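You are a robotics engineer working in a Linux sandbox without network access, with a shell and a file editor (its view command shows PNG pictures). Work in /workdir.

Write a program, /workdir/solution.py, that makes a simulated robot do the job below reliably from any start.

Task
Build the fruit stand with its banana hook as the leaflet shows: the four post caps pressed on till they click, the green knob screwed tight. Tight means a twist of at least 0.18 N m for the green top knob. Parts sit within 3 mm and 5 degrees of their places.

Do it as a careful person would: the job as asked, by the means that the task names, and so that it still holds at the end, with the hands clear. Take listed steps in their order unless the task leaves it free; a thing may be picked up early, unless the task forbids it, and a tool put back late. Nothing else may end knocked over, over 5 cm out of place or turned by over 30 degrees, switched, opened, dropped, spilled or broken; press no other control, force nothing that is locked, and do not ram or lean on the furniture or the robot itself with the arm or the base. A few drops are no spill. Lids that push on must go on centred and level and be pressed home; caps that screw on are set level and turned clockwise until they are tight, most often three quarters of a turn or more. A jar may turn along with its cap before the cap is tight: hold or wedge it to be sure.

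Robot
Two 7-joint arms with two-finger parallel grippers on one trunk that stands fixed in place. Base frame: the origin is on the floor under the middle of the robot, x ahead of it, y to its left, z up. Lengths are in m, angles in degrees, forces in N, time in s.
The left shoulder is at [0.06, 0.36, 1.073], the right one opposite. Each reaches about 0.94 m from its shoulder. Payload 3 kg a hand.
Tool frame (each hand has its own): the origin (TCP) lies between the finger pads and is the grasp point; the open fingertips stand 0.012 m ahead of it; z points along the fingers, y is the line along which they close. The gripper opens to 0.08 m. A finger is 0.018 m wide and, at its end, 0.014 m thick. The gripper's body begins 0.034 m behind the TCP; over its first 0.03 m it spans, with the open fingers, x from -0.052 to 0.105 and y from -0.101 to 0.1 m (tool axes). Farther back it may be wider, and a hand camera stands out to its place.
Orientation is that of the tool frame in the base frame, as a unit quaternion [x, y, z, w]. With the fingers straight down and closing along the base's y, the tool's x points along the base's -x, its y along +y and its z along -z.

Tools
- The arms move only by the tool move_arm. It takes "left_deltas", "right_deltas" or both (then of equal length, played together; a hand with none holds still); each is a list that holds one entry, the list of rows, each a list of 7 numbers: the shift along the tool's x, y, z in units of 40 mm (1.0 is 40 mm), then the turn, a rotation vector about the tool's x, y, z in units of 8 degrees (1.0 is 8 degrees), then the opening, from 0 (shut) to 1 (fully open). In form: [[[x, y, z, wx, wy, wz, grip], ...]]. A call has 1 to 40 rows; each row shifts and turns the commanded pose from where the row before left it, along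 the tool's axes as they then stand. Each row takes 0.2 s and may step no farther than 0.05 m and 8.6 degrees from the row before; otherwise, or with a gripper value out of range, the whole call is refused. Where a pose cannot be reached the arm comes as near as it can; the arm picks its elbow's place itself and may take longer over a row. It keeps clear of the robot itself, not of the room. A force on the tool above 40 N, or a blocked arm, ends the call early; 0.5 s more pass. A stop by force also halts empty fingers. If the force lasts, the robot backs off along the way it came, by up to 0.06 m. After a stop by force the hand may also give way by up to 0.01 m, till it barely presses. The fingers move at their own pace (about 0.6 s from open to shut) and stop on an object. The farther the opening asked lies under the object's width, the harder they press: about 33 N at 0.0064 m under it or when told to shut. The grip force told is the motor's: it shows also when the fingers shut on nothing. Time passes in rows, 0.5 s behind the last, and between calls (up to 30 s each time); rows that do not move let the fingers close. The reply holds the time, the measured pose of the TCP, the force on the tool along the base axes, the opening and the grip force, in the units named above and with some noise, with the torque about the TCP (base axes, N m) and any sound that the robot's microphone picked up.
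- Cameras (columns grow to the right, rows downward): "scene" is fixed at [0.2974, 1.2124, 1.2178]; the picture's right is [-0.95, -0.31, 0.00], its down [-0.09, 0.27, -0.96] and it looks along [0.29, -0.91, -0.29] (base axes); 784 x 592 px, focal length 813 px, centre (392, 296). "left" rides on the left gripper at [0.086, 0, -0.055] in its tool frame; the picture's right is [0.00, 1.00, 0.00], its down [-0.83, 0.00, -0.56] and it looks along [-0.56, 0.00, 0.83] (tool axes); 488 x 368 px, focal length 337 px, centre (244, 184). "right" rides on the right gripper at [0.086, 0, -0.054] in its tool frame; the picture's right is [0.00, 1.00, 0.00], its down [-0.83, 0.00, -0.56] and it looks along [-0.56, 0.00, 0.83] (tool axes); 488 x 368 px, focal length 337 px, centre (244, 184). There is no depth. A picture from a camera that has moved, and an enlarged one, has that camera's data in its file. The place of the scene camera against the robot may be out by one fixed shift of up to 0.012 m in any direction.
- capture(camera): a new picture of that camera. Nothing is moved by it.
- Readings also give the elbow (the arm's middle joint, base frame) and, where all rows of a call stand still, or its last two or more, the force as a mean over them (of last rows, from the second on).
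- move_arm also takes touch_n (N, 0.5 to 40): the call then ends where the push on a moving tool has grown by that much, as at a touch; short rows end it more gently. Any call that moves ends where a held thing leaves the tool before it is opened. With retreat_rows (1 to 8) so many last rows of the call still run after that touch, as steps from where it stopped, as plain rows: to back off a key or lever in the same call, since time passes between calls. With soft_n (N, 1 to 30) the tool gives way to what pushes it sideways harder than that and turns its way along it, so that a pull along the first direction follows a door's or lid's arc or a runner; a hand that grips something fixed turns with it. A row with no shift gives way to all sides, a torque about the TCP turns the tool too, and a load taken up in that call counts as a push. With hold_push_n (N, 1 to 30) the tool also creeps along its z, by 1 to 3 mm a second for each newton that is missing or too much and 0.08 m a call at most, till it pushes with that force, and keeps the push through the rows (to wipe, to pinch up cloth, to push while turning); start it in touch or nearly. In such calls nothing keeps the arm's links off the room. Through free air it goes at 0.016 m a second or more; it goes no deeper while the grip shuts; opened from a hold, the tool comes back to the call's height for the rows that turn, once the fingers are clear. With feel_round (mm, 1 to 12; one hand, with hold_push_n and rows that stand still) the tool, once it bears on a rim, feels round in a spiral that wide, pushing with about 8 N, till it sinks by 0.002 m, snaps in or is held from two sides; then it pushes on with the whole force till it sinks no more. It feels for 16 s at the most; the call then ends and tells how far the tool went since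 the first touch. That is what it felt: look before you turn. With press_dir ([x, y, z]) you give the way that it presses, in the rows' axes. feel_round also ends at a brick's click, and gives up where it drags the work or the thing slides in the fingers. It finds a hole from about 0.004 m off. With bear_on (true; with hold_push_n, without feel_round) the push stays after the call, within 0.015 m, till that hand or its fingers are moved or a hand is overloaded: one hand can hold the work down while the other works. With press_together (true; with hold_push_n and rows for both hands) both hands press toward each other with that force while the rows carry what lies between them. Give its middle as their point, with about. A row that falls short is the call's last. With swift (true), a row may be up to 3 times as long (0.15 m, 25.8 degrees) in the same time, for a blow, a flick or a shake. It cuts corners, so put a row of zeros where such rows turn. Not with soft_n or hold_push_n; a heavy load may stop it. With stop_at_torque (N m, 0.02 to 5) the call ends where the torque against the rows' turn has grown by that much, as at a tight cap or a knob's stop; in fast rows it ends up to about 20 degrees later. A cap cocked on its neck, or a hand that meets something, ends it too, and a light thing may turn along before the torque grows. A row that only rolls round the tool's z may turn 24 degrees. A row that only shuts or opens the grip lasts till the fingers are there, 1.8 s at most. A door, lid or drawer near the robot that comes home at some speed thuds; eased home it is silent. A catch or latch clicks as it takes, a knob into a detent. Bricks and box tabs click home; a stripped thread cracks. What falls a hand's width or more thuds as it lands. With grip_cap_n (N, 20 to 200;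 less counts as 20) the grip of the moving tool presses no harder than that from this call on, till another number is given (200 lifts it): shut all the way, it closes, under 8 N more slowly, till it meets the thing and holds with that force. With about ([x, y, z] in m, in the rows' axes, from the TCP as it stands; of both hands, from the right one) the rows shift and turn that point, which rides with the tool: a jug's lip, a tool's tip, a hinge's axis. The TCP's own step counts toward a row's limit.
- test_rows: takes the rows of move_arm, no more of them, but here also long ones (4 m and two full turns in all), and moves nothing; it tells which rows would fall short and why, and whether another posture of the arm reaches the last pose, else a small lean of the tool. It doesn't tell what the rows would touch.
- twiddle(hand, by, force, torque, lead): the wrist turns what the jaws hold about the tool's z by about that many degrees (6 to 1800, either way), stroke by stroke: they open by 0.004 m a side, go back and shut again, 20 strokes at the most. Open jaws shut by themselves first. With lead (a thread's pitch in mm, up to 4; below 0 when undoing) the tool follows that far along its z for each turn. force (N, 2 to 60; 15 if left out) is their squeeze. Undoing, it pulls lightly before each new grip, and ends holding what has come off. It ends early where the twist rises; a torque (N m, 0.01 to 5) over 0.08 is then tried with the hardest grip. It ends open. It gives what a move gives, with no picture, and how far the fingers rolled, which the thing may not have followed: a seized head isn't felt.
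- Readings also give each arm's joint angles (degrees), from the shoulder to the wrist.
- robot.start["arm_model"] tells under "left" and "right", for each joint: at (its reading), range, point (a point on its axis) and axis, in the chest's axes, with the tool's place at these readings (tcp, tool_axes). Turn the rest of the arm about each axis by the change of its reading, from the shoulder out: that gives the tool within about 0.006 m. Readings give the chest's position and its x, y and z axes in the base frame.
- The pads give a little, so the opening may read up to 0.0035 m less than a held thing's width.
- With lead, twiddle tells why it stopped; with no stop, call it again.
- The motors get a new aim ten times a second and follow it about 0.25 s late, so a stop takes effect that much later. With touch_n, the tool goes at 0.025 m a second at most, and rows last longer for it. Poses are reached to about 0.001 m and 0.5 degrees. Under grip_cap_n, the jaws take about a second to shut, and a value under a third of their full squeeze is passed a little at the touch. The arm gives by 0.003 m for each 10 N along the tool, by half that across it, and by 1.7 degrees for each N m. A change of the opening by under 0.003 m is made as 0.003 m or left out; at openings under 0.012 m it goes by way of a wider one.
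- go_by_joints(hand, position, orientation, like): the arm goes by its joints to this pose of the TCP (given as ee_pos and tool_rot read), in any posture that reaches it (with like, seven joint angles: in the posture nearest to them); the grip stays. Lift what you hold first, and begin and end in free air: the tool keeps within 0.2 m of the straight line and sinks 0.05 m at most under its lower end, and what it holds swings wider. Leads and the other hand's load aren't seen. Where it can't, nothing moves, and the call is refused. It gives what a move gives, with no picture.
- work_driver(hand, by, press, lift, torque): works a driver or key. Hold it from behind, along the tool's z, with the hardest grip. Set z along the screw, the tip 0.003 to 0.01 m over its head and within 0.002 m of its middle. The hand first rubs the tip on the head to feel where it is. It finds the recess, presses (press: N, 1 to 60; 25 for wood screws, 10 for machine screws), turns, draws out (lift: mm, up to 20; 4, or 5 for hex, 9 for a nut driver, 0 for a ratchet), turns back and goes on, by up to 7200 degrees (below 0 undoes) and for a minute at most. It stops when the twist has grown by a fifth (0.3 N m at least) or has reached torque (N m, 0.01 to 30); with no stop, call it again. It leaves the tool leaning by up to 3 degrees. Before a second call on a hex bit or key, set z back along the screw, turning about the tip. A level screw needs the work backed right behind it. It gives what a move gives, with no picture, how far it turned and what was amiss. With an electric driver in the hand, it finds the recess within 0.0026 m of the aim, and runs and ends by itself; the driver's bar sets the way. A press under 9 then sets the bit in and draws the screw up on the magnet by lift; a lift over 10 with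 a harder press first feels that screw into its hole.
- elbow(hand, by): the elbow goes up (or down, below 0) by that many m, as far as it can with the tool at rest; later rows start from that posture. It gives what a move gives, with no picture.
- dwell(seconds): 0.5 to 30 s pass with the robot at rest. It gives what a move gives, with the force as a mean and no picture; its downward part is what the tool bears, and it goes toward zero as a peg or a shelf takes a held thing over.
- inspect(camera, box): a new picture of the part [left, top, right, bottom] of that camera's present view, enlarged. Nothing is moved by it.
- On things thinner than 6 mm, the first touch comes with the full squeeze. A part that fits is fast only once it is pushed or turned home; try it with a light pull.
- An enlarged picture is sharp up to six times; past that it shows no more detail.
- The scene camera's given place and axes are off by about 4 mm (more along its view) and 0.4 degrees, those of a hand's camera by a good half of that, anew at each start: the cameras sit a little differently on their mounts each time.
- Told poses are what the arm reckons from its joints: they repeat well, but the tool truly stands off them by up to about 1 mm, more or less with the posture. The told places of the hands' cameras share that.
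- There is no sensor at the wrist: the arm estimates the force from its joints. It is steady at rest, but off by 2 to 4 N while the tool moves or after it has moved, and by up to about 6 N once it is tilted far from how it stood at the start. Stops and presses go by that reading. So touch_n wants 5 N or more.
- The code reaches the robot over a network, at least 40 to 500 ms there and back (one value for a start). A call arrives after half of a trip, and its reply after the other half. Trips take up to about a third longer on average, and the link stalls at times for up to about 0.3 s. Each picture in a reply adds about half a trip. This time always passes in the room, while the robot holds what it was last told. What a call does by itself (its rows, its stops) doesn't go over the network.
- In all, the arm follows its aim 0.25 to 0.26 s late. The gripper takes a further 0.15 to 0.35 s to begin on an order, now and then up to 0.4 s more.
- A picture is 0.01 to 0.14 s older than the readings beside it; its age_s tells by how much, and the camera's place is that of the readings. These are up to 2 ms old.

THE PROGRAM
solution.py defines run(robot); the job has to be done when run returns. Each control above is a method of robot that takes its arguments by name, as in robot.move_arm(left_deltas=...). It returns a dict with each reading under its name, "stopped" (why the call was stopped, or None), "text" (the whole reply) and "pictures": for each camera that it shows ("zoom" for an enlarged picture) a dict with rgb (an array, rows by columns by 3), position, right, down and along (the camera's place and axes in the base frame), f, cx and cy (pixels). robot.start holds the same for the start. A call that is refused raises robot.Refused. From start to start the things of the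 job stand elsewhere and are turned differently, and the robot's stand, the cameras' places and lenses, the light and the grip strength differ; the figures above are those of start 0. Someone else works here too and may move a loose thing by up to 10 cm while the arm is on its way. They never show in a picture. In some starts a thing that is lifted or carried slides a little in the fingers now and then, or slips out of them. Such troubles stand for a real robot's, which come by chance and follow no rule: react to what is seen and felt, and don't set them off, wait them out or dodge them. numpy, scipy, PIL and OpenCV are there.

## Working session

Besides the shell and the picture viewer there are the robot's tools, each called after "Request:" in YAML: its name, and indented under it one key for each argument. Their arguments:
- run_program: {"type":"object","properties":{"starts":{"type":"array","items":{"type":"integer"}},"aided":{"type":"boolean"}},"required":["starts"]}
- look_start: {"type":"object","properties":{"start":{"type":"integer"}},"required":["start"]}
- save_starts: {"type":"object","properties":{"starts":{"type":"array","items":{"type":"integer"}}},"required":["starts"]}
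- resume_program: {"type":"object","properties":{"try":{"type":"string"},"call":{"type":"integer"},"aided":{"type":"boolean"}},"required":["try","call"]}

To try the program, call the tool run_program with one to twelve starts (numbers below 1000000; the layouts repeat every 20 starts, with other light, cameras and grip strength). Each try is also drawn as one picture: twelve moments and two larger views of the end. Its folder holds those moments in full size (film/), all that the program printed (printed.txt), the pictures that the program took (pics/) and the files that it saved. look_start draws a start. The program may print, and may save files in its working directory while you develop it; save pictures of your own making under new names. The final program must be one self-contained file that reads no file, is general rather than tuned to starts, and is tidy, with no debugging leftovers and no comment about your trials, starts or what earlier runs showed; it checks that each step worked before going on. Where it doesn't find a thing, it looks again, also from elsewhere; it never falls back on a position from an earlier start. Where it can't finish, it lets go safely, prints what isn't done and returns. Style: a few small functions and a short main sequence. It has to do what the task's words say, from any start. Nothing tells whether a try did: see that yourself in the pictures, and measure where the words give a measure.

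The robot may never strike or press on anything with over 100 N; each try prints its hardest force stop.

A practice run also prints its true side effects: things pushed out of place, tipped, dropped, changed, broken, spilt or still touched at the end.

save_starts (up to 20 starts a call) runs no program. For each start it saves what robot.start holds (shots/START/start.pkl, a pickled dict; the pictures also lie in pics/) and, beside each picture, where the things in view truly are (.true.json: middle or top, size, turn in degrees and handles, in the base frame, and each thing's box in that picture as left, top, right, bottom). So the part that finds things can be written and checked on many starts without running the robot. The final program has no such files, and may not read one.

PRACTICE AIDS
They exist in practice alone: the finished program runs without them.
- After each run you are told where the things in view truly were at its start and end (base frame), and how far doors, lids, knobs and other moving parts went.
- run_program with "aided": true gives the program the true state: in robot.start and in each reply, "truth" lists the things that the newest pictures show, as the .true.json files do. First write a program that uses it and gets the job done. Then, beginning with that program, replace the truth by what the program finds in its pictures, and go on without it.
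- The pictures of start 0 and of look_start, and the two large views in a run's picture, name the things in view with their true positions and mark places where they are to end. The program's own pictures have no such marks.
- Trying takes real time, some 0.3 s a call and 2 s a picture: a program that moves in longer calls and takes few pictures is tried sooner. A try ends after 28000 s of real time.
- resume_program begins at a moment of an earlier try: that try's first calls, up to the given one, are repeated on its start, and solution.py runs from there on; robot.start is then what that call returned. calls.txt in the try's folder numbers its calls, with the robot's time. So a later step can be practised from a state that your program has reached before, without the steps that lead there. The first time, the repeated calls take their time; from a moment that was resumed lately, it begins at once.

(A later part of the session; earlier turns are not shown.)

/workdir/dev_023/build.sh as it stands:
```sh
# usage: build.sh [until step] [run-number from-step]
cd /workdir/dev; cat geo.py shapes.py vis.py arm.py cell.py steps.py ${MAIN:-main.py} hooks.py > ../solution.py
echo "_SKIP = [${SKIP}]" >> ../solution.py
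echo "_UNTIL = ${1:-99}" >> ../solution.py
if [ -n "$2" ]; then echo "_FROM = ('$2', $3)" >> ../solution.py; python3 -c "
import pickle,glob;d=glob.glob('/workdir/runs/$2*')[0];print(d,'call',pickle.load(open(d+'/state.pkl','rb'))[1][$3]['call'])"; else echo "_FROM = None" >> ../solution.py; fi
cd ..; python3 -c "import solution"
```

```bash
cd /workdir; sed -n 1120,1700p solution.py
```

```text
    return seen.T


def take(bench, grasp):
    """Pick a part up and lift it; returns the arm."""
    _, arm, part, hold, width, cant = grasp
    bench.in_work, arm.opening = part, 80.0
    bench.balked.append(part.T @ hold)
    bench.travel(arm, arm.within_reach(up(60) @ part.T @ hold @ cant @ up(-40)))
    part.T = look_over(bench, arm, part)
    goal = part.T @ hold @ cant
    arm.go(goal @ up(-40), step=15, touch_n=10)
    look_over(bench, arm, part)
    openings = (width + spare for spare in (20, 17, 14, 11, 8))
    arm.grip(next((wide for wide in openings if clearance(arm.hand(goal, wide), bench.obstacles(part)) > 2), width + 4.5))
    if arm.go(goal, step=5, touch_n=10):
        raise Setback(f"the fingers met something over the {part.kind.name}")
    arm.pinch(part, hold, width)
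    bench.balked.pop()
    arm.go(up(45) @ arm.aim, step=8)
    arm.check_hold()
    return arm


def let_go(bench, arm):
    part, arm.held = arm.held, None
    arm.grip(arm.span + 2 * np.clip(clearance(arm.hand(), bench.obstacles(part)) - 2, 2.5, 8))
    arm.go(arm.aim @ up(-35), step=8)
    arm.opening = 80.0
    arm.go(arm.within_reach(up(60) @ arm.aim))


# ---------------------------------------------------------------- setting a part right that lies badly

@functools.cache
def any_holds(kind, leans):
    """Grasps on all sides of a part: cost, the side's frame, the tool's pose and the width, the best first."""
    part = Thing(kind.shape, pose())
    holds = [(0, pose(), pose(yaw=turn) @ holds_on(kind)[0][1], kind.width) for turn in kind.turns if kind is MAST]
    choices = itertools.product(kind.sides, range(-96, 97, 12), enumerate((2, 5, 7, 9.2, 11)), leans)
    for (side, size), x, (k, back), angle in choices:
        if abs(x) <= size[0] / 2 - 7 and size[1] < 72 and back < size[2] + 2:
            z = 0 if kind.round else max(size[2] / 2 - 10, 0)
            hold = side @ pose((x, 0, z)) @ DOWN @ lean(angle) @ up(-back)
            slant = np.degrees(np.arccos(np.clip(-hold[2, 2], -1, 1)))
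            cost = slant if kind.round else abs(x + 36 * (not kind.axial)) / 4 + abs(angle) / 2
            if kind.round or clearance(Thing(hand_shape(round(size[1] + 8)), hold), [part], 4) > 3:
                holds.append((cost + 2 * k, side, hold, size[1]))
    return sorted(holds, key=lambda option: option[0])


def next_holds(kind, first):
    """The grasps by which the other hand can take over from this one, a quarter roll nearer to the part's top."""
    for cost, _, hold, width in any_holds(kind, (0,)):
        if abs(hold[:3, 1] @ first[:3, 1]) < 0.1 and -hold[2, 2] > -first[2, 2] + 0.5:
            if clearance(Thing(hand_shape(round(min(width + 20, 80))), hold), [Thing(hand_shape(40), first)], 10) > 6:
                yield cost, hold, width


def eased(kind, side, hold):
    """The grasp as it will be once a round part, let go at a slant, has settled with this side up."""
    middle, angles = kind.body.mean(0), sorted(range(-24, 25, 2), key=abs) if kind.round else (0,)
    holds = (pose(middle, turn=angle * hold[:3, 1]) @ pose(-middle) @ hold for angle in angles)
    return min(holds, key=lambda other: max(side[:3, 2] @ other[:3, 2], -0.92))


def dead_end(kind, hold):
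    """The cost of a grasp with which the part can neither be set upright nor be handed over for that."""
    hold = eased(kind, pose(), hold)
    upright = hold[2, 2] < -0.7 and apply(hold, hand_shape(40).points)[:, 2].min() > -7
    return 0 if upright or (not kind.round and any(next_holds(kind, hold))) else 80


def plan_any_grasp(bench, part, T, leans=None):
    """The best way to get hold of a part at this pose, however it lies; or None.

    A part that lies canted is taken either square to its faces, or with level fingers, which right it."""
    best, least = None, 340.0
    leans = leans or ((0, 25, -25, 45, -45, 57, -57) if part.kind.round else (0, 15, -15, 30, -30))
    for (price, side, hold, width), arm in itertools.product(any_holds(part.kind, leans), bench.arms):
        roll = np.degrees(np.arctan2((T @ hold)[2, 1], -(T @ hold)[2, 2]))
        for angle in (0, roll)[:1 + (abs(roll) > 10)] if (T @ side)[2, 2] > 0.68 else ():
            cant, cost = pose(turn=(angle, 0, 0)), price + abs(roll) / 3 + abs(angle) / 3 + norm(T[:2, 3] - (0, 300 * arm.sign)) / 100
            if cost < least:
                cost += drawback(bench, arm, T @ hold @ cant, width + 8 + abs(angle) / 4, 45, part)
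            if cost < least and (cost := cost + dead_end(part.kind, hold)) < least:
                best, least = Grasp(cost, arm, part, hold, width, cant), cost
    return best


def meeting(giver, taker, hold, height):
    """The least strain with which both hands, leaning toward each other, can hold the part; and its pose for that."""
    first = inv(giver.in_hand)
    across, upward = unit(hold[:3, 2] - first[:3, 2]) * giver.sign, -unit(hold[:3, 2] + first[:3, 2])
    turn = pose()
    turn[:3, :3] = np.cross(across, upward), across, upward
    poses = {roll: pose((645, 50, height), turn=(roll, 0, 0)) @ turn @ pose(-(first + hold)[:3, 3] / 2) for roll in range(-21, 22, 7)}
    options = ((abs(roll) / 7 + giver.strain(T @ first) + taker.strain(T @ hold), T) for roll, T in poses.items())
    return min(options, key=lambda option: option[0])


def plan_hand_over(bench, giver, seat):
    """The other hand's grasp on the held part; or None."""
    part, taker, best, least = giver.held, bench.other(giver), None, np.inf
    for cost, hold, width in next_holds(part.kind, inv(giver.in_hand)):
        if cost < least:
            cost += min(fit_for_seat(bench, taker, seat, hold)[0], 60) + dead_end(part.kind, hold)
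        if cost < least and (cost := cost + meeting(giver, taker, hold, 960)[0]) < least:
            best, least = Grasp(cost, taker, part, hold, width), cost
    return best


def hand_over(bench, giver, grasp):
    """Pass the held part to the other hand; returns that arm."""
    _, taker, part, hold, width, _ = grasp
    for strain, T in (meeting(giver, taker, hold, height) for height in range(900, 1100, 20)):
        solids = Thing(part.shape, T), giver.hand(T @ inv(giver.in_hand)), taker.hand(T @ hold)
        if strain < np.inf and min(clearance(solid, bench.obstacles(part)) for solid in solids) > 25:
            break
    else:
        raise Setback("there is no room to hand over")
    bench.travel(giver, T @ inv(giver.in_hand))
    taker.opening = 80.0
    bench.travel(taker, part.T @ hold @ up(-70))
    giver.read(taker.reply)
    giver.check_hold()
    for reach in (8, 3):
        free = freedom([part], (3, 1.5, 3), (1, 3, 1), giver.T)
        match, = fit([bench.look(taker), bench.look(giver)], [part], [free], [], reach)
    goal, taker.opening = part.T @ hold, min(width + 20, 80)
    if taker.go(goal @ up(-30), step=10, touch_n=10) or taker.go(goal, step=5, touch_n=10):
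        raise Setback(f"the {taker.side} hand met something on its way to the {part.kind.name}")
    taker.pinch(part, hold, width)
    giver.held = None
    giver.grip(giver.span + 20)
    giver.go(giver.aim @ up(-70), step=10)
    giver.opening = 80.0
    bench.stand_by(giver)
    return taker


def free_places(bench, arm):
    """Cost, pose and grasp for each way to lay the held part on a bare patch, as nearly upright as can be."""
    part = arm.held
    bare = (relief(bench.floor, bench.obstacles(part)) <= bench.floor) & (bench.floor > 0) & (GRID[..., 1] > WALL + 130)
    free = CELL * cv2.distanceTransform(np.uint8(bare), cv2.DIST_L2, 3)
    spots = np.dstack([GRID, bench.floor])[::6, ::6].reshape(-1, 3)
    for (side, size), yaw in itertools.product(part.kind.sides, ROUND):
        T, hold = pose((0, 0, size[2] / 2), yaw) @ inv(side), eased(part.kind, side, inv(arm.in_hand))
        if side[:3, 2] @ hold[:3, 2] < -0.68:
            under = cells(apply(T, part.shape.points[::4]) + spots[:, None])
            margin, even = free[under].min(1), np.all(bench.floor[under] == spots[:, 2:], 1)
            costs = 60 * (1 - T[2, 2]) + 15 * T[0, 2] + 1.5 * np.maximum(35 - margin, 0)
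            costs += norm(spots - (680, 300 * arm.sign, MAT), axis=1) / 20
            good = even & (margin > 12) & (costs < 150) & (arm.sign * spots[:, 1] > -100)
            yield from ((cost, pose(spot) @ T, hold) for cost, spot in zip(costs[good], spots[good]))


def put_down(bench, arm):
    """Lay the held part down where there is room."""
    part, best, least = arm.held, None, np.inf
    for cost, T, hold in sorted(free_places(bench, arm), key=lambda place: place[0]):
        if cost < least and (cost := cost + drawback(bench, arm, up(8) @ T @ hold, arm.span + 8, 45, part)) < least:
            best, goal, least = T, T @ hold, cost
    if best is None:
        raise Setback(f"there is no room to put the {part.kind.name} down")
    bench.travel(arm, up(25) @ goal)
    arm.check_hold()
    arm.go(up(-1.5) @ goal, step=3, touch_n=6)
    let_go(bench, arm)
    part.T = best
    if part.kind.round and not bench.track_down(part, []):
        raise Setback(f"the {part.kind.name} is not where it was put")


def drag_shifts(bench, part):
    """The shifts that bring a part to where it can be gripped, the best first."""
    heights, options = relief(bench.floor, bench.obstacles(part)), []
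    for yaw in range(0, 360, 45):
        way = (level(upper_side(part)) @ pose(yaw=yaw))[:3, 0]
        for length in range(5, 125, 5):
            moved = Thing(part.shape, pose(length * way) @ part.T, part.kind)
            if headroom(moved, heights) < min(headroom(part, heights), 0) - 2.5 or moved.middle[0] < TABLE_EDGE + 30:
                break
            if length in (15, 30, 55, 85, 120) and (grasp := plan_any_grasp(bench, part, moved.T, (0, 30, -30))):
                options.append((grasp.cost + length / 4, length * way))
    return [shift for _, shift in sorted(options, key=lambda pair: pair[0])]


def plan_drag(bench, part):
    """A shift for the part, and an arm and a pose of its shut fingers on the part's top that leave room for it."""
    side, size = max(((part.T @ S, size) for S, size in part.kind.sides), key=lambda pair: pair[0][2, 2])
    things, arms = bench.obstacles(part), sorted(bench.arms, key=lambda arm: norm(arm.shoulder - part.middle))
    for shift in drag_shifts(bench, part):
        for x, angle, arm, yaw in itertools.product((0, 0.2, -0.2, 0.35, -0.35), (0, 25, -25), arms, QUARTERS):
            T = level(side @ pose((x * size[0], 0, size[2] / 2))) @ pose(yaw=yaw) @ DOWN @ lean(angle) @ up(-14 - abs(angle) / 6)
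            way = [pose(k * shift) @ T for k in np.linspace(0, 1, 9)]
            if all(arm.reaches(P) and clearance(arm.hand(up(-2) @ P, 0), things, 5) > 4 for P in way):
                return shift, arm, T
    raise Setback(f"the {part.kind.name} can't be got at")


def drag(bench, part):
    """Move a part that the fingers can't get round, with the fingertips pressed on its top."""
    shift, arm, T = plan_drag(bench, part)
    bench.in_work = part
    bench.stand_by(bench.other(arm))
    bench.travel(arm, arm.within_reach(up(30) @ T))
    arm.grip(0)
    arm.go(up(-8) @ T, step=4, touch_n=6)
    arm.go(up(-2.5) @ arm.aim, step=2)
    arm.go(pose(shift) @ arm.aim, step=4, touch_n=25)
    arm.go(arm.within_reach(up(50) @ arm.aim), step=10)
    arm.opening, part.T = 80.0, pose(shift) @ part.T
    if not bench.track_down(part, []):
        raise Setback(f"the {part.kind.name} is not where it was")


def fetch(bench, seat):
    """Get a part into a hand, so held that it can be built in; returns the arm. Parts that lie astray come first."""
    for _ in range(6):
        parts = [part for part in bench.loose if part.kind is seat.kind]
        if not parts or any(part.kind is seat.kind for part in bench.lost):
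            raise Setback(f"the {seat.kind.name} is not to be found")
        parts = [part for part in parts if part.T[2, 2] < 0.995 or abs(part.T[2, 3] - MAT) > 3] or parts
        if grasp := plan_grasp(bench, seat, parts):
            bench.stand_by(bench.other(grasp.arm), seat.pose()[:3, 3])
            return take(bench, grasp)
        grasps = list(filter(None, (plan_any_grasp(bench, part, part.T) for part in parts)))
        if not grasps:
            drag(bench, parts[0])
            continue
        grasp = min(grasps, key=lambda grasp: grasp.cost)
        bench.stand_by(bench.other(grasp.arm))
        arm = take(bench, grasp)
        while not seat.kind.round and (grasp := plan_hand_over(bench, arm, seat)):
            arm = hand_over(bench, arm, grasp)
        if not seat.kind.round and fit_for_seat(bench, arm, seat, inv(arm.in_hand))[0] < 25:
            return arm
        put_down(bench, arm)
    raise Setback(f"the {seat.kind.name} can't be set right")


# ---------------------------------------------------------------- putting it in

def sits(part, seat):
    off = inv(seat.pose()) @ part.T
    turn = min(norm(rotvec(off @ pose(yaw=turn))) for turn in part.kind.turns)
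    return norm(off[:2, 3]) < 5 and abs(off[2, 3]) < 2.5 and turn < 5


def offsets(shape, A, B):
    """How far the shape's corners at pose A stand off those at pose B: sideways, and in height."""
    apart = apply(A, shape.corners) - apply(B, shape.corners)
    return norm(apart[:, :2], axis=1).max(), abs(apart[:, 2]).max()


def fit_work(bench, arm, part, views, reach):
    """Fit the part, the stand and the cameras to the views; returns how well the part fits."""
    stand = [thing for thing in bench.stand if thing is not part]
    upper = [thing for thing in {*stand, part} if thing.kind in (MAST, HOOK_ARM, KNOB) and thing is not arm.held]
    socket = bench.base.T @ pose((SOCKET_X, 0, (PLATE + SOCKET_TOP) / 2))
    for reach in (10,) * bool(upper and not arm.held) + (reach, 2):
        if arm.held:
            own = freedom([part], (2, 0.1, 2), (0.5 * (part.kind is MAST), 1.5 * (not part.kind.round), 0.2), arm.T)
        else:
            own = freedom([part], (min(reach, 3), min(reach, 3), 1), (0, 1, 1))
        freedoms = [own, freedom(stand, (reach / 2, reach / 2, 0), (0, 0, reach / 4), bench.base.T),
                    freedom(views[:1], 0.7, 0.1), freedom(views[1:], 1.0, 0.15), freedom(upper, 0.3, (1.5, 1.5, 0.15), socket),
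                    *(freedom([thing], thing.kind.play[:3], thing.kind.play[3:]) for thing in stand if any(thing.kind.play))]
        own, base, *_ = fit(views, [part, *stand], freedoms, bench.obstacles(part, *stand), reach)
    if base.share < 0.25:
        raise Setback("the stand is not where it was")
    return own.share


def find_in_hand(bench, arm, views, share):
    """Catch up with a part that has slid or turned between the fingers; returns whether it has."""
    part, tries = arm.held, []
    for sink, angle in itertools.product((0, 7), (0,) if part.kind.round else (0, 4, -4, 8, -8, 13, -13)):
        guess = Thing(part.shape, arm.T @ pose((0, 0, sink)) @ lean(angle) @ arm.in_hand, part.kind)
        for reach in (6, 3):
            free = freedom([guess], (4, 0.1, 4), (0, 3 * (not part.kind.round), 0.2), arm.T)
            match, = fit(views, [guess], [free], bench.obstacles(part), reach)
        tries.append((match.share, guess.T))
    best, T = max(tries, key=lambda pair: pair[0])
    if best > max(share + 0.2, 0.6):
        part.T = T
    return part.T is T


def measure(bench, arm, part, reach, jolted=False):
    """Look at the part and the stand with both hands; returns how well the part fits."""
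    around = apply(part.T, part.shape.corners)
    around = np.vstack([around + (25, 25, 10), around - (25, 25, 30)])
    views = [bench.look(arm), bench.look(bench.other(arm), around)]
    share = fit_work(bench, arm, part, views, reach)
    if arm.held and (jolted or share < 0.55) and find_in_hand(bench, arm, views, share):
        share = fit_work(bench, arm, part, views, 2.5)
    if arm.held:
        arm.in_hand = inv(arm.T) @ part.T
        arm.mount = pose((0, 0.7 * (inv(arm.T) @ views[0].T - arm.mount)[1, 3], 0)) @ arm.mount
    return share


def over(arm, seat, height):
    """The tool's pose that puts the held part at this height over its seat."""
    return up(height) @ seat.pose() @ inv(arm.in_hand)


def above(part, seat):
    return (part.T - seat.pose())[2, 3]


def line_up(bench, arm, seat):
    """Bring the held part straight over its guide, by sight."""
    part = arm.held
    for _ in range(4):
        arm.go(over(arm, seat, seat.depth + 4), step=4)
        arm.check_hold()
        measure(bench, arm, part, 2.5)
        if offsets(part.shape, arm.aim @ arm.in_hand, seat.pose())[0] < 0.8:
            return


def set_in(bench, arm, seat):
    """Lower the held part into its guide till it rests; after a miss, keep away from the end that caught, and circle."""
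    part, entry, aside = arm.held, max(seat.depth - 8, -0.5), np.zeros(3)
    for circle in (0, 0.7, 1.2):
        line_up(bench, arm, seat)
        heights = np.linspace(seat.depth + 2, entry, 19 if circle else 7)
        way = [pose(aside + (circle * np.cos(k), circle * np.sin(k), 0)) @ over(arm, seat, z) for k, z in enumerate(heights)]
        measure(bench, arm, part, 2.5, jolted=arm.follow(way + [pose(aside) @ over(arm, seat, entry)], touch_n=10))
        if offsets(part.shape, part.T, up(entry) @ seat.pose())[1] < 2.2:
            arm.go(pose(aside) @ over(arm, seat, -1), step=4, touch_n=10)
            if above(part, seat) < 2:
                return
        aside = -np.clip(50 * part.T[2, 0], -1, 1) * seat.pose()[:3, 0]
        arm.go(up(seat.depth + 9 - above(part, seat)) @ arm.aim, step=5)
    raise Setback(f"the {part.kind.name} does not go in")


def press_on(bench, arm, seat):
    """Set the held cap on its peg and press it till it clicks."""
    part = arm.held
    for _ in range(3):
        line_up(bench, arm, seat)
        arm.go(over(arm, seat, -1), step=1, touch_n=14)
        for _ in range(5):
            if arm.clicked or above(part, seat) > 3:
                break
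            arm.go(up(-2) @ arm.aim, step=1)
        if arm.clicked:
            arm.go(over(arm, seat, -1), step=2)
            return
        arm.go(over(arm, seat, seat.depth + 4), step=5)
    raise Setback(f"the {part.kind.name} does not click on")


def screw_on(bench, arm, seat):
    """Set the held knob on the stud and turn it till it is down and tight."""
    line_up(bench, arm, seat)
    arm.go(over(arm, seat, 0), step=1, touch_n=6)
    thread = above(arm.held, seat)
    if thread > seat.depth - 2:
        raise Setback("the knob does not go over the stud")
    for torque in (0.3, 0.3, 0.3, 0.3, 0.3, 0.24):
        stopped = arm.twiddle(by=1080, torque=torque, lead=PITCH)
        thread -= PITCH * arm.reply["fingers rolled"] / 360
        if stopped and "torque asked" in stopped and thread < 3:
            return
    raise Failure("the knob does not come tight")


def free_hands(bench):
    """Open and raise the hands that carry nothing."""
    for arm in bench.arms:
        if arm.held and not arm.holds(arm.span):
            arm.held = None
        if not arm.held and arm.opening < 80:
            arm.grip(max(arm.width + 6, arm.opening))
            arm.go(arm.within_reach(arm.aim @ up(-50)), step=10)
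            arm.opening = 80.0


def insist(step):
    """Make a step look at everything anew and try again after a setback; each second time with a new grasp."""
    def tries(bench, *goal):
        for attempt in range(6):
            try:
                if attempt:
                    free_hands(bench)
                    bench.survey()
                if bench.holder and attempt % 2 == 0:
                    put_down(bench, bench.holder)
                return step(bench, *goal)
            except Setback as setback:
                print(f"Setback: {str(setback).split(';')[0]}.")
        raise Failure("a step went wrong six times")
    return tries


@insist
def survey(bench):
    bench.survey()


@insist
def build_in(bench, seat):
    """Take a part, bring it over its seat, fasten it there and see that it sits."""
    if bench.holder and fit_for_seat(bench, bench.holder, seat, inv(bench.holder.in_hand))[0] == np.inf:
        put_down(bench, bench.holder)
    arm = bench.holder or fetch(bench, seat)
    part = arm.held
    arm.in_hand = arm.in_hand @ pose(yaw=-fit_for_seat(bench, arm, seat, inv(arm.in_hand))[1])
    bench.stand_by(bench.other(arm), seat.pose()[:3, 3])
    bench.travel(arm, arm.within_reach(over(arm, seat, seat.depth + 25)))
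    arm.check_hold()
    measure(bench, arm, part, 4)
    seat.fasten(bench, arm, seat)
    let_go(bench, arm)
    if seat.fasten is set_in and not (measure(bench, arm, part, 3) > 0.45 and sits(part, seat)):
        raise Setback(f"the {part.kind.name} does not sit right")
    part.T = seat.pose()
    bench.loose.remove(part)
    bench.stand.append(part)


# ---------------------------------------------------------------- moving the stand

def take_posts(bench, arms):
    """Grip the near posts, or the caps on them."""
    height, width = (POST_TOP + CAP.grip_z[0], CAP.width) if bench.built(CAP) else (POST_TOP - 14, 26)
    holds = [pose((-85.3, 112.4 * arm.sign, height), -90 * arm.sign) @ DOWN for arm in arms]
    bench.stand_by(arms[1])
    for arm, hold in zip(arms, holds):
        arm.opening = 80.0
        bench.travel(arm, up(110) @ bench.base.T @ hold)
    for rise, step in ((45, 15), (0, 5)):
        see_stand(bench, arms)
        for arm, hold in zip(arms, holds):
            arm.opening = width + 24
            if arm.go(up(rise) @ bench.base.T @ hold, step=step, touch_n=10):
                raise Setback("the fingers met something over a post")
    for arm in arms:
        arm.opening = 0.0
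    move_both(arms, [[arm.aim] for arm in arms])
    if not all(arm.holds(width) for arm in arms):
        raise Setback("the posts are not in the hands")


def leave_posts(bench, arms):
    for arm in arms:
        arm.opening = arm.width + 24
    move_both(arms, [[arm.aim] for arm in arms])
    for arm in arms:
        arm.go(up(40) @ arm.aim, step=10)
        arm.opening = 80.0
        arm.go(up(70) @ arm.aim)
    see_stand(bench, arms)


@insist
def slide(bench, goal):
    """Slide the stand over the table to this pose, with both hands."""
    take_posts(bench, bench.arms)
    start, motion = bench.base.T, inv(bench.base.T) @ goal
    shares = np.linspace(0, 1, int(norm(motion[:3, 3]) / 6 + abs(yaw_of(motion))) + 2)[1:]
    way = [start @ pose(k * motion[:3, 3], k * yaw_of(motion)) @ inv(start) for k in shares]
    move_both(bench.arms, [[step @ arm.aim for step in way] for arm in bench.arms])
    left, right = (arm.T[:2, 3] for arm in bench.arms)
    yaw = np.degrees(np.arctan2(*((left - right) * (-1, 1))))
    bench.move_stand(pose((*(left + right) / 2, TABLE), yaw) @ pose((85.3, 0, 0)))
    leave_posts(bench, bench.arms)
    if offsets(BASE.shape, bench.base.T, goal)[0] > 5:
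        raise Setback("the stand did not slide all the way")


def see_stand(bench, arms):
    views = [bench.look(arm) for arm in arms]
    seen, share, _ = refit(views, BASE, bench.base.T, bench.obstacles(bench.base), spread=0.7)
    if share < 0.4:
        raise Setback("the stand is not where it was")
    bench.move_stand(seen.T)


# ---------------------------------------------------------------- the job

def on(thing, at, yaw=0):
    """A pose on a thing, which follows the thing."""
    return lambda: thing.T @ pose(at, yaw)


def in_notches(bench, x):
    """The pose of a slat, which follows both bearers."""
    def place():
        left, right = ((inv(bench.base.T) @ bearer.T)[0, 3] for bearer in bench.built(BEARER))
        return bench.base.T @ pose((x + (left + right) / 2, 0, 28), 90 - np.degrees((left - right) / np.ptp(GROOVE_Y)))
    return place


def assemble(bench):
    """The leaflet's steps. The base is drawn within the arms' reach for them, and pushed back at the end."""
    survey(bench)
    base, home = bench.base, bench.base.T
    slide(bench, pose((680, 15, TABLE)))
    for y in GROOVE_Y:
        build_in(bench, Seat(BEARER, on(base, (0, y, 14)), 6, set_in))
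    slide(bench, pose((621, 0, TABLE)))
    for x in NOTCH_X:
        build_in(bench, Seat(SLAT, in_notches(bench, x), 7, set_in))
    for y in (112.4, -112.4):
        build_in(bench, Seat(END_BOARD, on(base, (0, y, PLATE)), POST_TOP - PLATE, set_in))
    for z, x in itertools.product((PLATE, PLATE + 34), (85.3, -85.3)):
        build_in(bench, Seat(LONG_BOARD, on(base, (x, 0, z), 90), POST_TOP - z, set_in))
    for x, y in POSTS:
        build_in(bench, Seat(CAP, on(base, (x, y, POST_TOP)), 8, press_on))
    build_in(bench, Seat(MAST, on(base, (SOCKET_X, 0, PLATE)), SOCKET_TOP - PLATE, set_in))
    mast, = bench.built(MAST)
    build_in(bench, Seat(HOOK_ARM, on(mast, (0, 0, 220), 180), 19.5, set_in))
    build_in(bench, Seat(KNOB, on(mast, (0, 0, 240)), 11, screw_on))
    slide(bench, home)


def withdraw(bench):
    """Lay down what is still held, and take both hands clear of the work."""
    free_hands(bench)
    if bench.holder:
        with contextlib.suppress(Setback):
            put_down(bench, bench.holder)
    for arm in bench.arms:
        with contextlib.suppress(Setback):
            bench.stand_by(arm)


def run(robot):
    bench = Bench(robot)
    try:
        assemble(bench)
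        print("The fruit stand is built.")
    except (Setback, Failure, robot.Refused) as trouble:
        left = [f"{kind.name} ({kind.count - len(bench.built(kind))})" for kind in PARTS if len(bench.built(kind)) < kind.count]
        print(f"Stopped: {trouble}. Not built in: {', '.join(left) or 'nothing, but the stand is not back in its place'}.")
    with contextlib.suppress(robot.Refused):
        withdraw(bench)
```

```bash
cd /workdir; for s in 132 138 137 139; do echo == $s; ls runs/027_start$s | head -20; cat runs/027_start$s/printed.txt; wc -l runs/027_start$s/calls.txt; ls runs/027_start$s/pics | wc -l; done; head -30 runs/027_start132/calls.txt | cut -c1-200; cat dev/build.sh dev/final.sh dev/hooks.py
```

```text
== 132
calls.txt
film
film.png
pics
printed.txt
solution.py
Setback: the slat can't be got at.
Setback: the slat is not to be found.
Setback: the slat can't be got at.
Setback: the right arm stopped on its way: out of reach.
Setback: the right arm stopped on its way: out of reach.
Setback: the right arm stopped on its way: out of reach.
Stopped: a step went wrong six times. Not built in: knob (1), cap (4), mast (1), hook arm (1), slat (1), end board (2), long board (4).
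421 runs/027_start132/calls.txt
260
== 138
calls.txt
film
film.png
pics
printed.txt
solution.py
Setback: the right arm stopped on its way: stopped in row 7 (right hand): the held thing left the tool.
Setback: the knob can't be got at.
Setback: the knob is not where it was.
Setback: the knob is not where it was.
Setback: the knob is not where it was.
Setback: the knob is not where it was.
Stopped: a step went wrong six times. Not built in: knob (1).
742 runs/027_start138/calls.txt
472
== 137
calls.txt
film
film.png
pics
printed.txt
solution.py
Setback: the slat is not where it was.
Setback: the slat is not in the left hand.
Setback: the slat is not in the left hand.
Setback: the end board is not where it was.
Setback: the end board is not in the right hand.
Setback: the left arm stopped on its way: stopped in row 3 (left hand): the held thing left the tool.
Setback: the left arm stopped on its way: stopped in row 5 (left hand): the held thing left the tool.
The fruit stand is built.
927 runs/027_start137/calls.txt
554
== 139
calls.txt
film
film.png
pics
printed.txt
solution.py
Setback: the bearer is not in the right hand.
Setback: the stand did not slide all the way.
Setback: the right arm stopped on its way: stopped in row 8 (right hand): the held thing left the tool.
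The fruit stand is built.
806 runs/027_start139/calls.txt
502
1 5.1 s move_arm
2 6.3 s move_arm
3 8.4 s move_arm
4 9.5 s move_arm
5 9.8 s capture
6 13.4 s move_arm
7 14.6 s move_arm
8 14.8 s capture
9 18.1 s move_arm
10 19.2 s move_arm
11 19.4 s capture
12 23.1 s move_arm
13 24.2 s move_arm
14 29.5 s move_arm
15 30.6 s move_arm
16 30.9 s capture
17 34.5 s move_arm
18 35.6 s move_arm
19 35.9 s capture
20 39.1 s move_arm
21 40.2 s move_arm
22 40.4 s capture
23 44.1 s move_arm
24 45.2 s move_arm
25 64.5 s move_arm
26 65.7 s move_arm
27 65.9 s capture
28 69.7 s move_arm
29 70.9 s move_arm
30 71.1 s capture
# usage: SKIP="2,3" DROPS="{3:.5}" TILT=.5 build.sh [until step]
cd /workdir/dev; cat geo.py shapes.py vis.py search.py arm.py cell.py steps.py ${MAIN:-main.py} hooks.py > ../solution.py
echo "_SKIP = [${SKIP}]" >> ../solution.py
echo "_UNTIL = ${1:-99}" >> ../solution.py
echo "_DROPS = dict(${DROPS})" >> ../solution.py
echo "_TILT = ${TILT:-0}" >> ../solution.py
cd ..; python3 -c "import solution"
# the deliverable: no hooks, no debug lines
cd /workdir/dev; cat head.txt geo.py shapes.py vis.py search.py arm.py cell.py steps.py main.py | grep -v 'dbg(' > ../solution.py
cd ..; python3 -c "import solution"; python3 -m pyflakes solution.py 2>/dev/null; wc -l solution.py; awk 'length>130' solution.py | cut -c1-200


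# ---- development hooks
import pickle as _pk, time as _tm
np.set_printoptions(precision=2, suppress=True, linewidth=200)
_LOG = []
_fit = fit
_SAVE = [True]
def _name(t): return t.kind.name if t.kind else 'hand'
def fit(views, things, freedoms, others=(), reach=4.0):
    before = [t.T for t in things]
    r = _fit(views, things, freedoms, others, reach)
    if _SAVE[0]:
        _LOG.append(dict(views=[(v.id, v.T) for v in views], things=[(_name(t), t.T, b, m.share) for t, b, m in zip(things, before, r)],
                         others=[(_name(t), t.T) for t in others if t not in things], call=_CALLS[0]))
    return r
def _quiet(f):
    def g(*a, **k):
        was, _SAVE[0] = _SAVE[0], False
        try: return f(*a, **k)
        finally: _SAVE[0] = was
    return g
find, find_in_hand, _search = _quiet(find), _quiet(find_in_hand), _quiet(search)
_SEARCHES = []
def search(views, kind, near, known, floor):
    m = _search(views, kind, near, known, floor)
    _SEARCHES.append(dict(call=_CALLS[0], views=[(v.id, v.T) for v in views], kind=kind.name, near=near, T=m.thing.T, share=m.share,
        known=[(t.kind.name if t.kind else next('rack ' + k.name for k in RACKS if RACKS[k] is t.shape), t.T) for t in known]))
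    _FLOOR[:] = [floor]
    return m
_FLOOR = []
_VIEWS = []
_CALLS = [0]
_look = Bench.look
def _look2(self, arm, points=None):
    v = _look(self, arm, points)
    v.id = len(_VIEWS)
    _VIEWS.append(dict(call=_CALLS[0], side=arm.side, T=v.T, f=v.f, centre=v.centre, white=v.white, hands=[(a.T, a.width) for a in self.arms]))
    return v
Bench.look = _look2
class _Spy:
    def __init__(s, robot): s.r = robot; s.start = robot.start; s.Refused = robot.Refused; s.out = open('trace.txt', 'w')
    def __getattr__(s, name):
        def call(**k):
            _CALLS[0] += 1
            r = getattr(s.r, name)(**k)
            if name not in ('capture', 'inspect'):
                side = 'left' if 'left_deltas' in k or k.get('hand') == 'left' else 'right'
                extra = [l for l in r['text'].split('\n') if not l.startswith(('t:', 'left_', 'right_', 'chest', 'left joints', 'right joints'))]
                print(_CALLS[0], name, side, {a: (len(b[0]) if 'deltas' in a else b) for a, b in k.items()}, r.get(side + '_ee_pos'), 'F', r.get(side + '_wrist_force'), 'w', r.get(side + '_grip_width'), 'E', r.get(side + '_elbow'), 'J', r.get(side + '_joint angles'), r['stopped'] or '', *extra, file=s.out, flush=True)
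            return r
        return call
_SPY = []
def dbg(*a): print('#', _CALLS[0], *a, file=_SPY[0].out, flush=True)
_STEP = [0]
_DEPTH = [0]
_STATES = {}
_RNG = []
_DROP_AT = [None]
_follow = Arm.follow
def _follow2(self, poses, **o):
    if self.held and _DROP_AT[0] is not None and self.opening == 0 and len(poses) > 1:
        if o or _DROP_AT[0] < len(poses):
            k, _DROP_AT[0] = _DROP_AT[0], None
            if not o:
                _follow(self, poses[:k + 1])
                if _RNG[0].random() < _TILT:
                    self.go(self.within_reach(up(30) @ self.aim)); self.go(self.aim @ pose(turn=(_RNG[0].choice([-1, 1]) * 20, _RNG[0].choice([-1, 1]) * 20, 0)))
                dbg('TEST DROP', self.held.kind.name, self.held.middle)
                self.grip(self.span + 25); self.grip(0)
                return 'test drop'
        else: _DROP_AT[0] -= len(poses)
    return _follow(self, poses, **o)
Arm.follow = _follow2
def _step(f):
    def g(bench, *a, **k):
        if _DEPTH[0]: return f(bench, *a, **k)
        _STEP[0] += 1
        if _STEP[0] in _SKIP: return
        _STATES[_STEP[0]] = dict(call=_CALLS[0], arms=[(a.mount, a.opening) for a in bench.arms],
                                 **{key: [(t.kind.name, t.T) for t in getattr(bench, key)] for key in ('stand', 'loose')})
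        dbg('=== STEP', _STEP[0], getattr(getattr(a[0], 'kind', 0), 'name', '') if a else '', 'wall', round(_tm.time() - _T0))
        if _STEP[0] > _UNTIL: raise _Done()
        _DEPTH[0] += 1
        _DROP_AT[0] = None
        if a and isinstance(a[0], Seat) and _RNG[0].random() < _DROPS.get(_STEP[0], 0): _DROP_AT[0] = int(_RNG[0].integers(6, 22))
        try: return f(bench, *a, **k)
        except Failure as e:
            if not _DROPS or not a or not isinstance(a[0], Seat) or a[0].kind in (BEARER, MAST): raise
            print('SKIPPED', _STEP[0], a[0].kind.name); dbg('SKIPPED', e)
            withdraw(bench)
            junk = [p for p in bench.loose + bench.lost if p is bench.in_work or p in bench.lost or (p.kind is a[0].kind and (p.T[2, 2] < 0.995 or p.T[2, 3] > MAT + 3))]
            if any(p.kind is a[0].kind and p.kind in (SLAT, END_BOARD, LONG_BOARD, CAP) for p in junk) or not junk: raise
        finally: _DEPTH[0] -= 1; _dump()
    return g
class _Done(BaseException): pass
survey, slide, build_in = map(_step, (survey, slide, build_in))
_run = run
_T0 = _tm.time()
def _dump():
    _pk.dump((_VIEWS, _LOG, _SEARCHES, _FLOOR), open('log.pkl', 'wb')); _pk.dump((_SPY[0].start, _STATES), open('state.pkl', 'wb'))
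def run(robot):
    spy = _Spy(robot); _SPY.append(spy)
    _RNG.append(np.random.default_rng(int(robot.start['pictures']['left']['rgb'].sum())))
    try: _run(spy)
    except _Done: pass
    finally: _dump()
```

View /workdir/runs/027_start132/film.png

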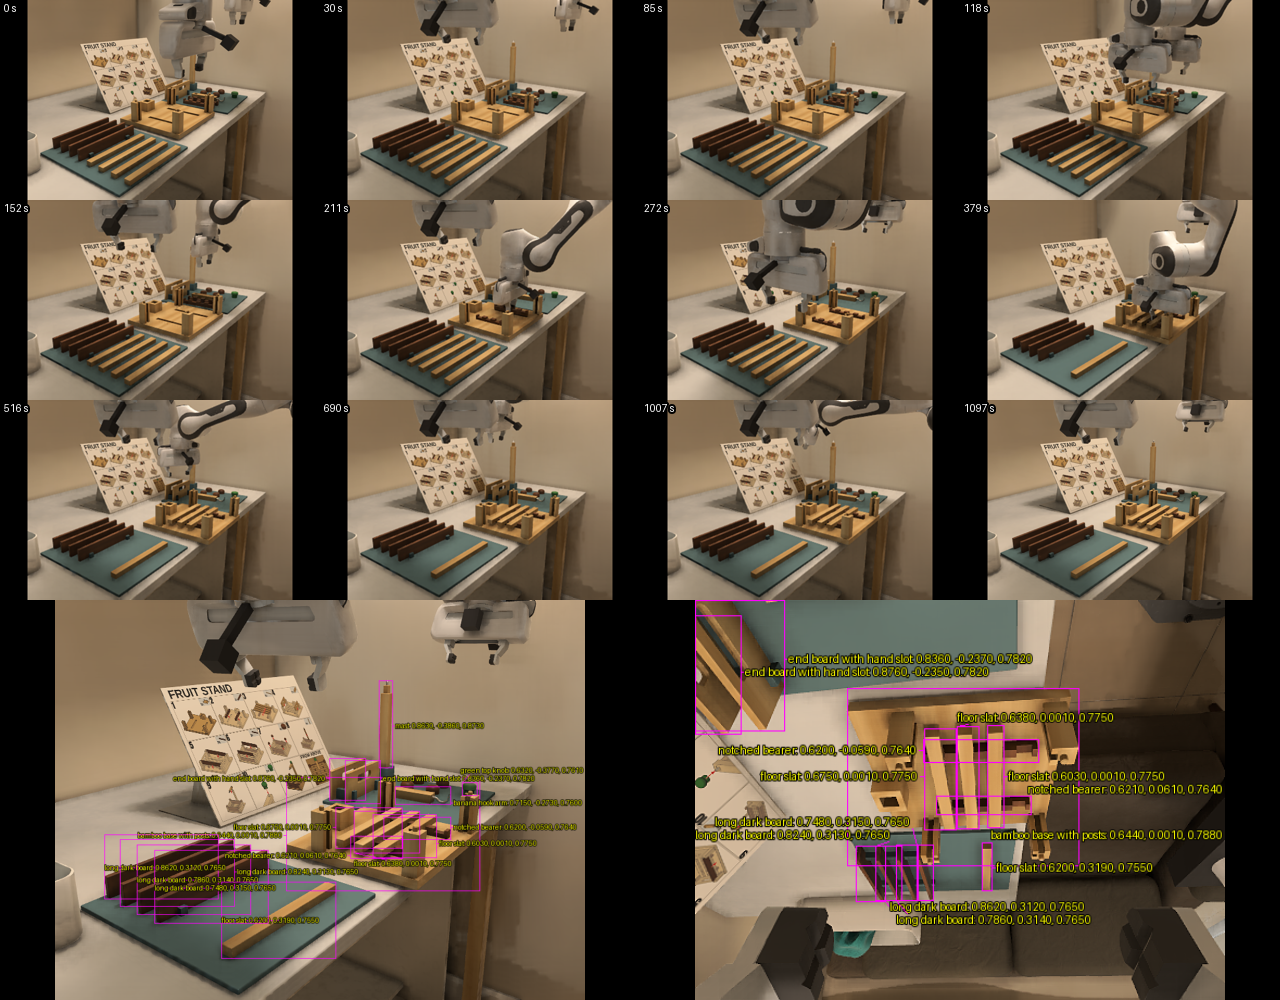

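View /workdir/runs/027_start138/film.png

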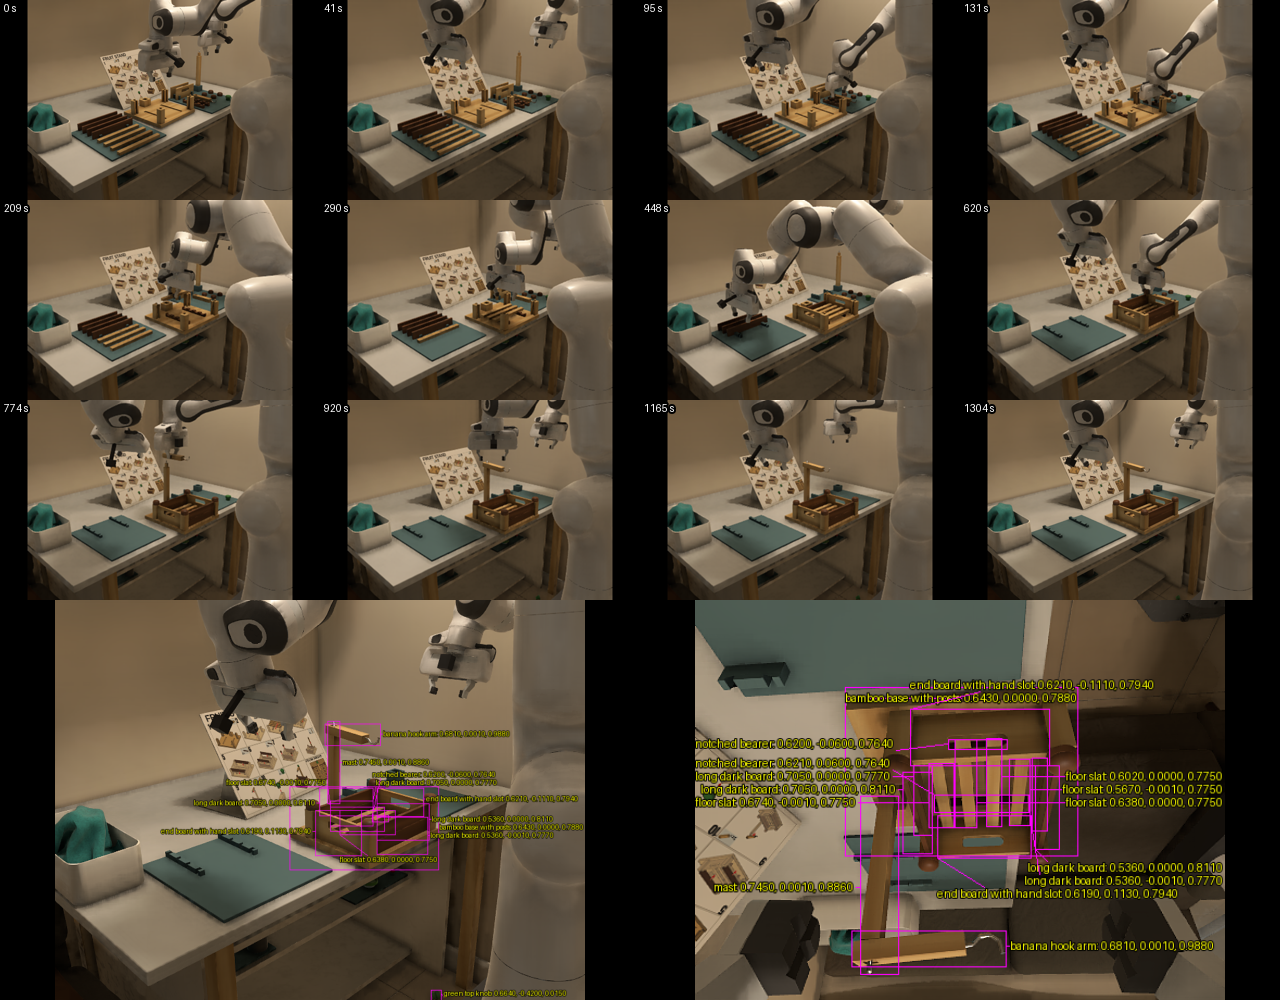

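```bash
cd /workdir; cat dev/t8.py dev/util.py dev/mont.py dev/sv.py; ls runs/027_start132/pics | head -30; cat runs/027_start132/pics/005*json
```

```text
"""first survey on logged tours"""
from lib import *
import lib
low=[]
lib.dbg=lambda *a: low.append(a[1:]) if a[0].strip()=='find' else 0
for pat in sys.argv[1:]:
    r=Run(pat); start,states=pickle.load(open(r.dir+'/state.pkl','rb'))
    class R: pass
    R.start=start; b=Bench(R); vs=[r.view(i) for i in range(6)]
    b.tour=lambda shift:{b.arms[0]:vs[:3],b.arms[1]:vs[3:]}
    low.clear(); t=time.time(); b.survey()
    old=[T for n,T in states[2]['loose']]
    d=[min(norm((p.T-T)[:2,3]) for T in old) for p in b.loose]
    print(pat,round(time.time()-t),'missing',[k.name for k in PARTS if b.missing(k)],'z',{round(p.T[2,3],1) for p in b.loose},'moved',np.round(max(d),1),'mount',[(a.mount-m)[:3,3].round(1) for a,(m,o) in zip(b.arms,states[2]['arms'])])
    print('    ',[(l[0],l[3]) for l in low])
sheet([np.dstack([(b.floor-740)*30]*3).astype(np.uint8)],1)
import pickle,glob,json,sys
from PIL import Image
def draw(view,things,others=(),scale=2,col=(255,0,255)):
    im=cv2.resize(view.rgb.astype(np.uint8),None,fx=scale,fy=scale,interpolation=cv2.INTER_CUBIC)
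    for th in things:
        p,t,o,r=view.visible(th,[*things,*others])
        for u in view.project(p): cv2.circle(im,tuple(np.round(((u+.5)*scale-.5)*16).astype(int)),16,col,-1,cv2.LINE_AA,4)
    return im
def sheet(ims,cols,name='/workdir/pics/m.png'):
    h=max(i.shape[0] for i in ims);w=max(i.shape[1] for i in ims)
    M=np.zeros((h*((len(ims)+cols-1)//cols),w*cols,3),np.uint8)
    for k,i in enumerate(ims): M[(k//cols)*h:(k//cols)*h+i.shape[0],(k%cols)*w:(k%cols)*w+i.shape[1]]=i
    Image.fromarray(M).save(name)
np.set_printoptions(precision=2,suppress=True,linewidth=200)
def edge_stats(pairs,shape,minn=8):
    """pairs: (view, thing, others). Per straight edge of the shape, its offset."""
    E=shape.edges; acc={}
    for view,th,others in pairs:
        p,t,o,r=view.visible(th,others)
        if not len(p): continue
        n,off,st,px=view.measure(p,t,2.0)
        k=(st*np.exp(-.5*(off/1.2)**2)).argmax(1);off=off[np.arange(len(k)),k];st=st[np.arange(len(k)),k]
        pl=apply(inv(th.T),p);nl=n@th.T[:3,:3];tl=t@th.T[:3,:3]
        for a,b,c,d,s,q in zip(pl,nl,tl,off,st,px):
            if not len(E): continue
            e=E[norm(E[:,0]-a,axis=1).argmin()]
            if norm(e[0]-a)>1.5 or s<.3 or abs(c@e[1])<.99: continue
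            acc.setdefault(tuple(e[0]*(1-e[1]))+tuple(e[1]),[]).append((b,d,q))
    # plane offsets: unknown per (axis, coordinate)
    keys={};rows=[]
    for k,v in acc.items():
        for b,d,q in v:
            rows.append(([(keys.setdefault((ax,round(k[ax],2)),len(keys)),b[ax]) for ax in range(3) if not k[3+ax]],d,q))
    A=np.zeros((len(rows),len(keys)));y=np.array([r[1] for r in rows]);q=np.array([r[2] for r in rows])
    for i,r in enumerate(rows):
        for j,c in r[0]:A[i,j]=c
    x=np.zeros(len(keys))
    for s in(1,.6,.4,.3,.3,.3):
        w=1/(1+((y-A@x)/s)**2)/(q+.3)**2;x=np.linalg.solve((A.T*w)@A+.3*np.eye(len(keys)),A.T@(w*y))
    for ax in range(3):
        print('xyz'[ax],' '.join(f'{k[1]}>{k[1]+x[j]:.2f}({int((A[:,j]**2).sum())})' for k,j in sorted(keys.items()) if k[0]==ax))
HAND=Shape([box((-11,11),(36,56),(-13,12.5)),box((-11,11),(-56,-36),(-13,12.5)),box(24,(44,70),(-40,0)),box(24,(-70,-44),(-40,0))])
def hand_of(l):
    T=pose(l['p']*1000);T[:3,:3]=l['R'];return T
def bundle(log,things,iters=8,planes=True,useee=False,fs=.01,vs=(.5,.05),off=1.5,free=(3,3,1e-3,1e-3,1e-3,1),w0=2.0,show=True):
    views=[View(l['pic'],[Thing(HAND,hand_of(l))] if 'p' in l else []) for l in log]
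    if useee:
        for v,l in zip(views,log): v.T[:3,3]=apply(hand_of(l),[85.5,0,-54.8])
    T0=[v.T.copy() for v in views];f0=[v.f for v in views];B0=[t.T.copy() for t in things]
    keys={};sig=[]
    def key(k,s):
        if k not in keys: keys[k]=len(keys);sig.append(s)
        return keys[k]
    ci={s:[key((s,i),q) for i,q in enumerate([3,3,3,.4,.4,.4,fs,off,off,off])] for s in sorted({l['side'] for l in log})}
    vi=[[key((n,i),vs[i//3]) for i in range(6)] for n in range(len(log))]
    ti=[[key(('t',n,i),free[i]) for i in range(6)] for n in range(len(things))]
    for th in things:
        for e in th.shape.edges:
            for ax in range(3):
                if not e[1][ax]: key((id(th.shape),ax,round(e[0][ax],2)),.7 if planes else 1e-3)
    x=np.zeros(len(keys));sig_=np.array(sig)
    for it in range(iters):
        for v,l,T,f,j in zip(views,log,T0,f0,vi):
            c=x[ci[l['side']]];v.T=pose(c[7:])@T@pose(c[:3]+x[j[:3]],turn=c[3:6]+x[j[3:]]);v.f=f*(1+c[6])
        for th,B,j in zip(things,B0,ti): th.T=B@pose(x[j[:3]],turn=x[j[3:]])
        width=w0*.65**it
        H=np.diag(sig_**-2);g=-x/sig_**2;cnt=np.zeros(len(x));rs=[]
        for v,l,j in zip(views,log,vi):
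            for th,tj in zip(things,ti):
                p,t,o,r=v.visible(th,things)
                if not len(p):continue
                n,of,st,px=v.measure(p,t,max(2,2.5*width))
                pc=apply(inv(v.T),p);nc=n@v.T[:3,:3];pl=apply(inv(th.T),p);nl=n@th.T[:3,:3];tl=t@th.T[:3,:3]
                J=np.zeros((len(p),len(x)));Jc=-np.hstack([nc,np.radians(np.cross(pc,nc))])
                J[:,j]=Jc;J[:,ci[l['side']]]=np.hstack([Jc,(nc[:,:2]*pc[:,:2]).sum(1)[:,None],-n]);J[:,tj]=np.hstack([nl,np.radians(np.cross(pl,nl))])
                P=np.zeros_like(J);E=th.shape.edges;ok=np.ones(len(p))
                if len(E):
                    d=norm(E[None,:,0]-pl[:,None],axis=2)+5*(abs(tl@E[:,1].T)<.999);k=d.argmin(1)
                    for i,e in enumerate(E[k]):
                        if d[i,k[i]]>1.6: ok[i]=0;continue
                        for ax in range(3):
                            if not e[1][ax]:P[i,keys[(id(th.shape),ax,round(e[0][ax],2))]]=nl[i,ax]
                J+=P;miss=of-(P@x)[:,None];tol=np.hypot(width,.1+.5*px)
                w=st*np.exp(-.5*(miss/tol[:,None])**2)*ok[:,None];tot=w.sum(1);tr=.25/(tot+.15)/tol**2
                H+=(J.T*tr*tot)@J;g+=J.T@(tr*(w*miss).sum(1));cnt+=(P**2).T@(tot>.2);rs+=list(((w*miss).sum(1)/(tot+1e-9)/px)[tot>.2])
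        x=x+np.linalg.solve(H,g)
    sd=np.sqrt(np.diag(inv(H)))
    print('rms px',np.std(rs).round(3),len(rs))
    for s in ci: print(s,'mount',x[ci[s][:6]],'f%',(x[ci[s][6]]*100).round(2),'off',x[ci[s][7:]],'sd',sd[ci[s]])
    print('view resid',np.std([x[j] for j in vi],0))
    for th in things: print(th.T[:3,3],yaw_of(th.T).round(2),end=' | ')
    print()
    if planes:
      for sh in {id(t.shape):t.shape for t in things}.values():
        for ax in range(3): print('xyz'[ax],' '.join(f'{k[2]}>{k[2]+x[j]:.2f}({int(cnt[j])})' for k,j in sorted((k,j) for k,j in keys.items() if k[:2]==(id(sh),ax)) if cnt[j]>3))
    return views,np.array([x[j] for j in vi])
import sys
from PIL import Image
def mont(files,out,cols,scale=1):
    ims=[Image.open(f).convert('RGB') for f in files]
    w=int(max(i.width for i in ims)*scale); h=int(max(i.height for i in ims)*scale)
    M=Image.new('RGB',(w*cols,h*((len(ims)+cols-1)//cols)))
    for k,i in enumerate(ims): M.paste(i.resize((int(i.width*scale),int(i.height*scale)),Image.LANCZOS),((k%cols)*w,(k//cols)*h))
    M.save(out)
if __name__=='__main__': mont(sys.argv[4:],sys.argv[1],int(sys.argv[2]),float(sys.argv[3]))
"""sv.py run:call ... : redo a logged search, show the overlay (R=1 redo; otherwise logged result)"""
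from lib import *
import lib
lib.dbg=(lambda *a: print(*a) if a[0] in('  cand','  round') else 0) if os.environ.get('V') else lambda *a:0
def load(arg):
    pat,call,*n=arg.split(':'); r=Run(pat); _,_,S,F=pickle.load(open(r.dir+'/log.pkl','rb'))
    s=[s for s in S if s['call']==int(call)][int(n[0]) if n else 0]
    known=[Thing(RACKS[KINDS[n[5:]]],T) if n.startswith('rack') else thing(n,T) for n,T in s['known']]
    return r,s,[r.view(i,T) for i,T in s['views']],KINDS[s['kind']],known,F[0]
if __name__=='__main__':
    ims=[]
    for arg in sys.argv[1:]:
        r,s,vs,kind,known,floor=load(arg); th=thing(kind.name,s['T']); share=s['share']; t0=time.time()
        if os.environ.get('R'): th,share,_=search(vs,kind,s['near'],known,floor)
        print(arg,kind.name,'near',s['near'].round(),'->',th.middle.round(1),th.T[:3,0],th.T[:3,2],round(share,2),round(time.time()-t0),'s')
        for v in sorted(vs,key=lambda v:norm(v.eye-s['near']))[:int(os.environ.get('N',4))]: ims.append(draw(v,[th],known,1.0))
    sheet(ims,int(os.environ.get('COLS',2)))
000_left.json
000_left.png
000_right.json
000_right.png
000_scene.json
000_scene.png
006_left.json
006_left.png
010_left.json
010_left.png
014_left.json
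014_left.png
020_right.json
020_right.png
024_right.json
024_right.png
028_right.json
028_right.png
034_left.json
034_left.png
038_left.json
038_left.png
042_left.json
042_left.png
048_right.json
048_right.png
052_right.json
052_right.png
055_right.json
055_right.pngcat: 'runs/027_start132/pics/005*json': No such file or directory
```

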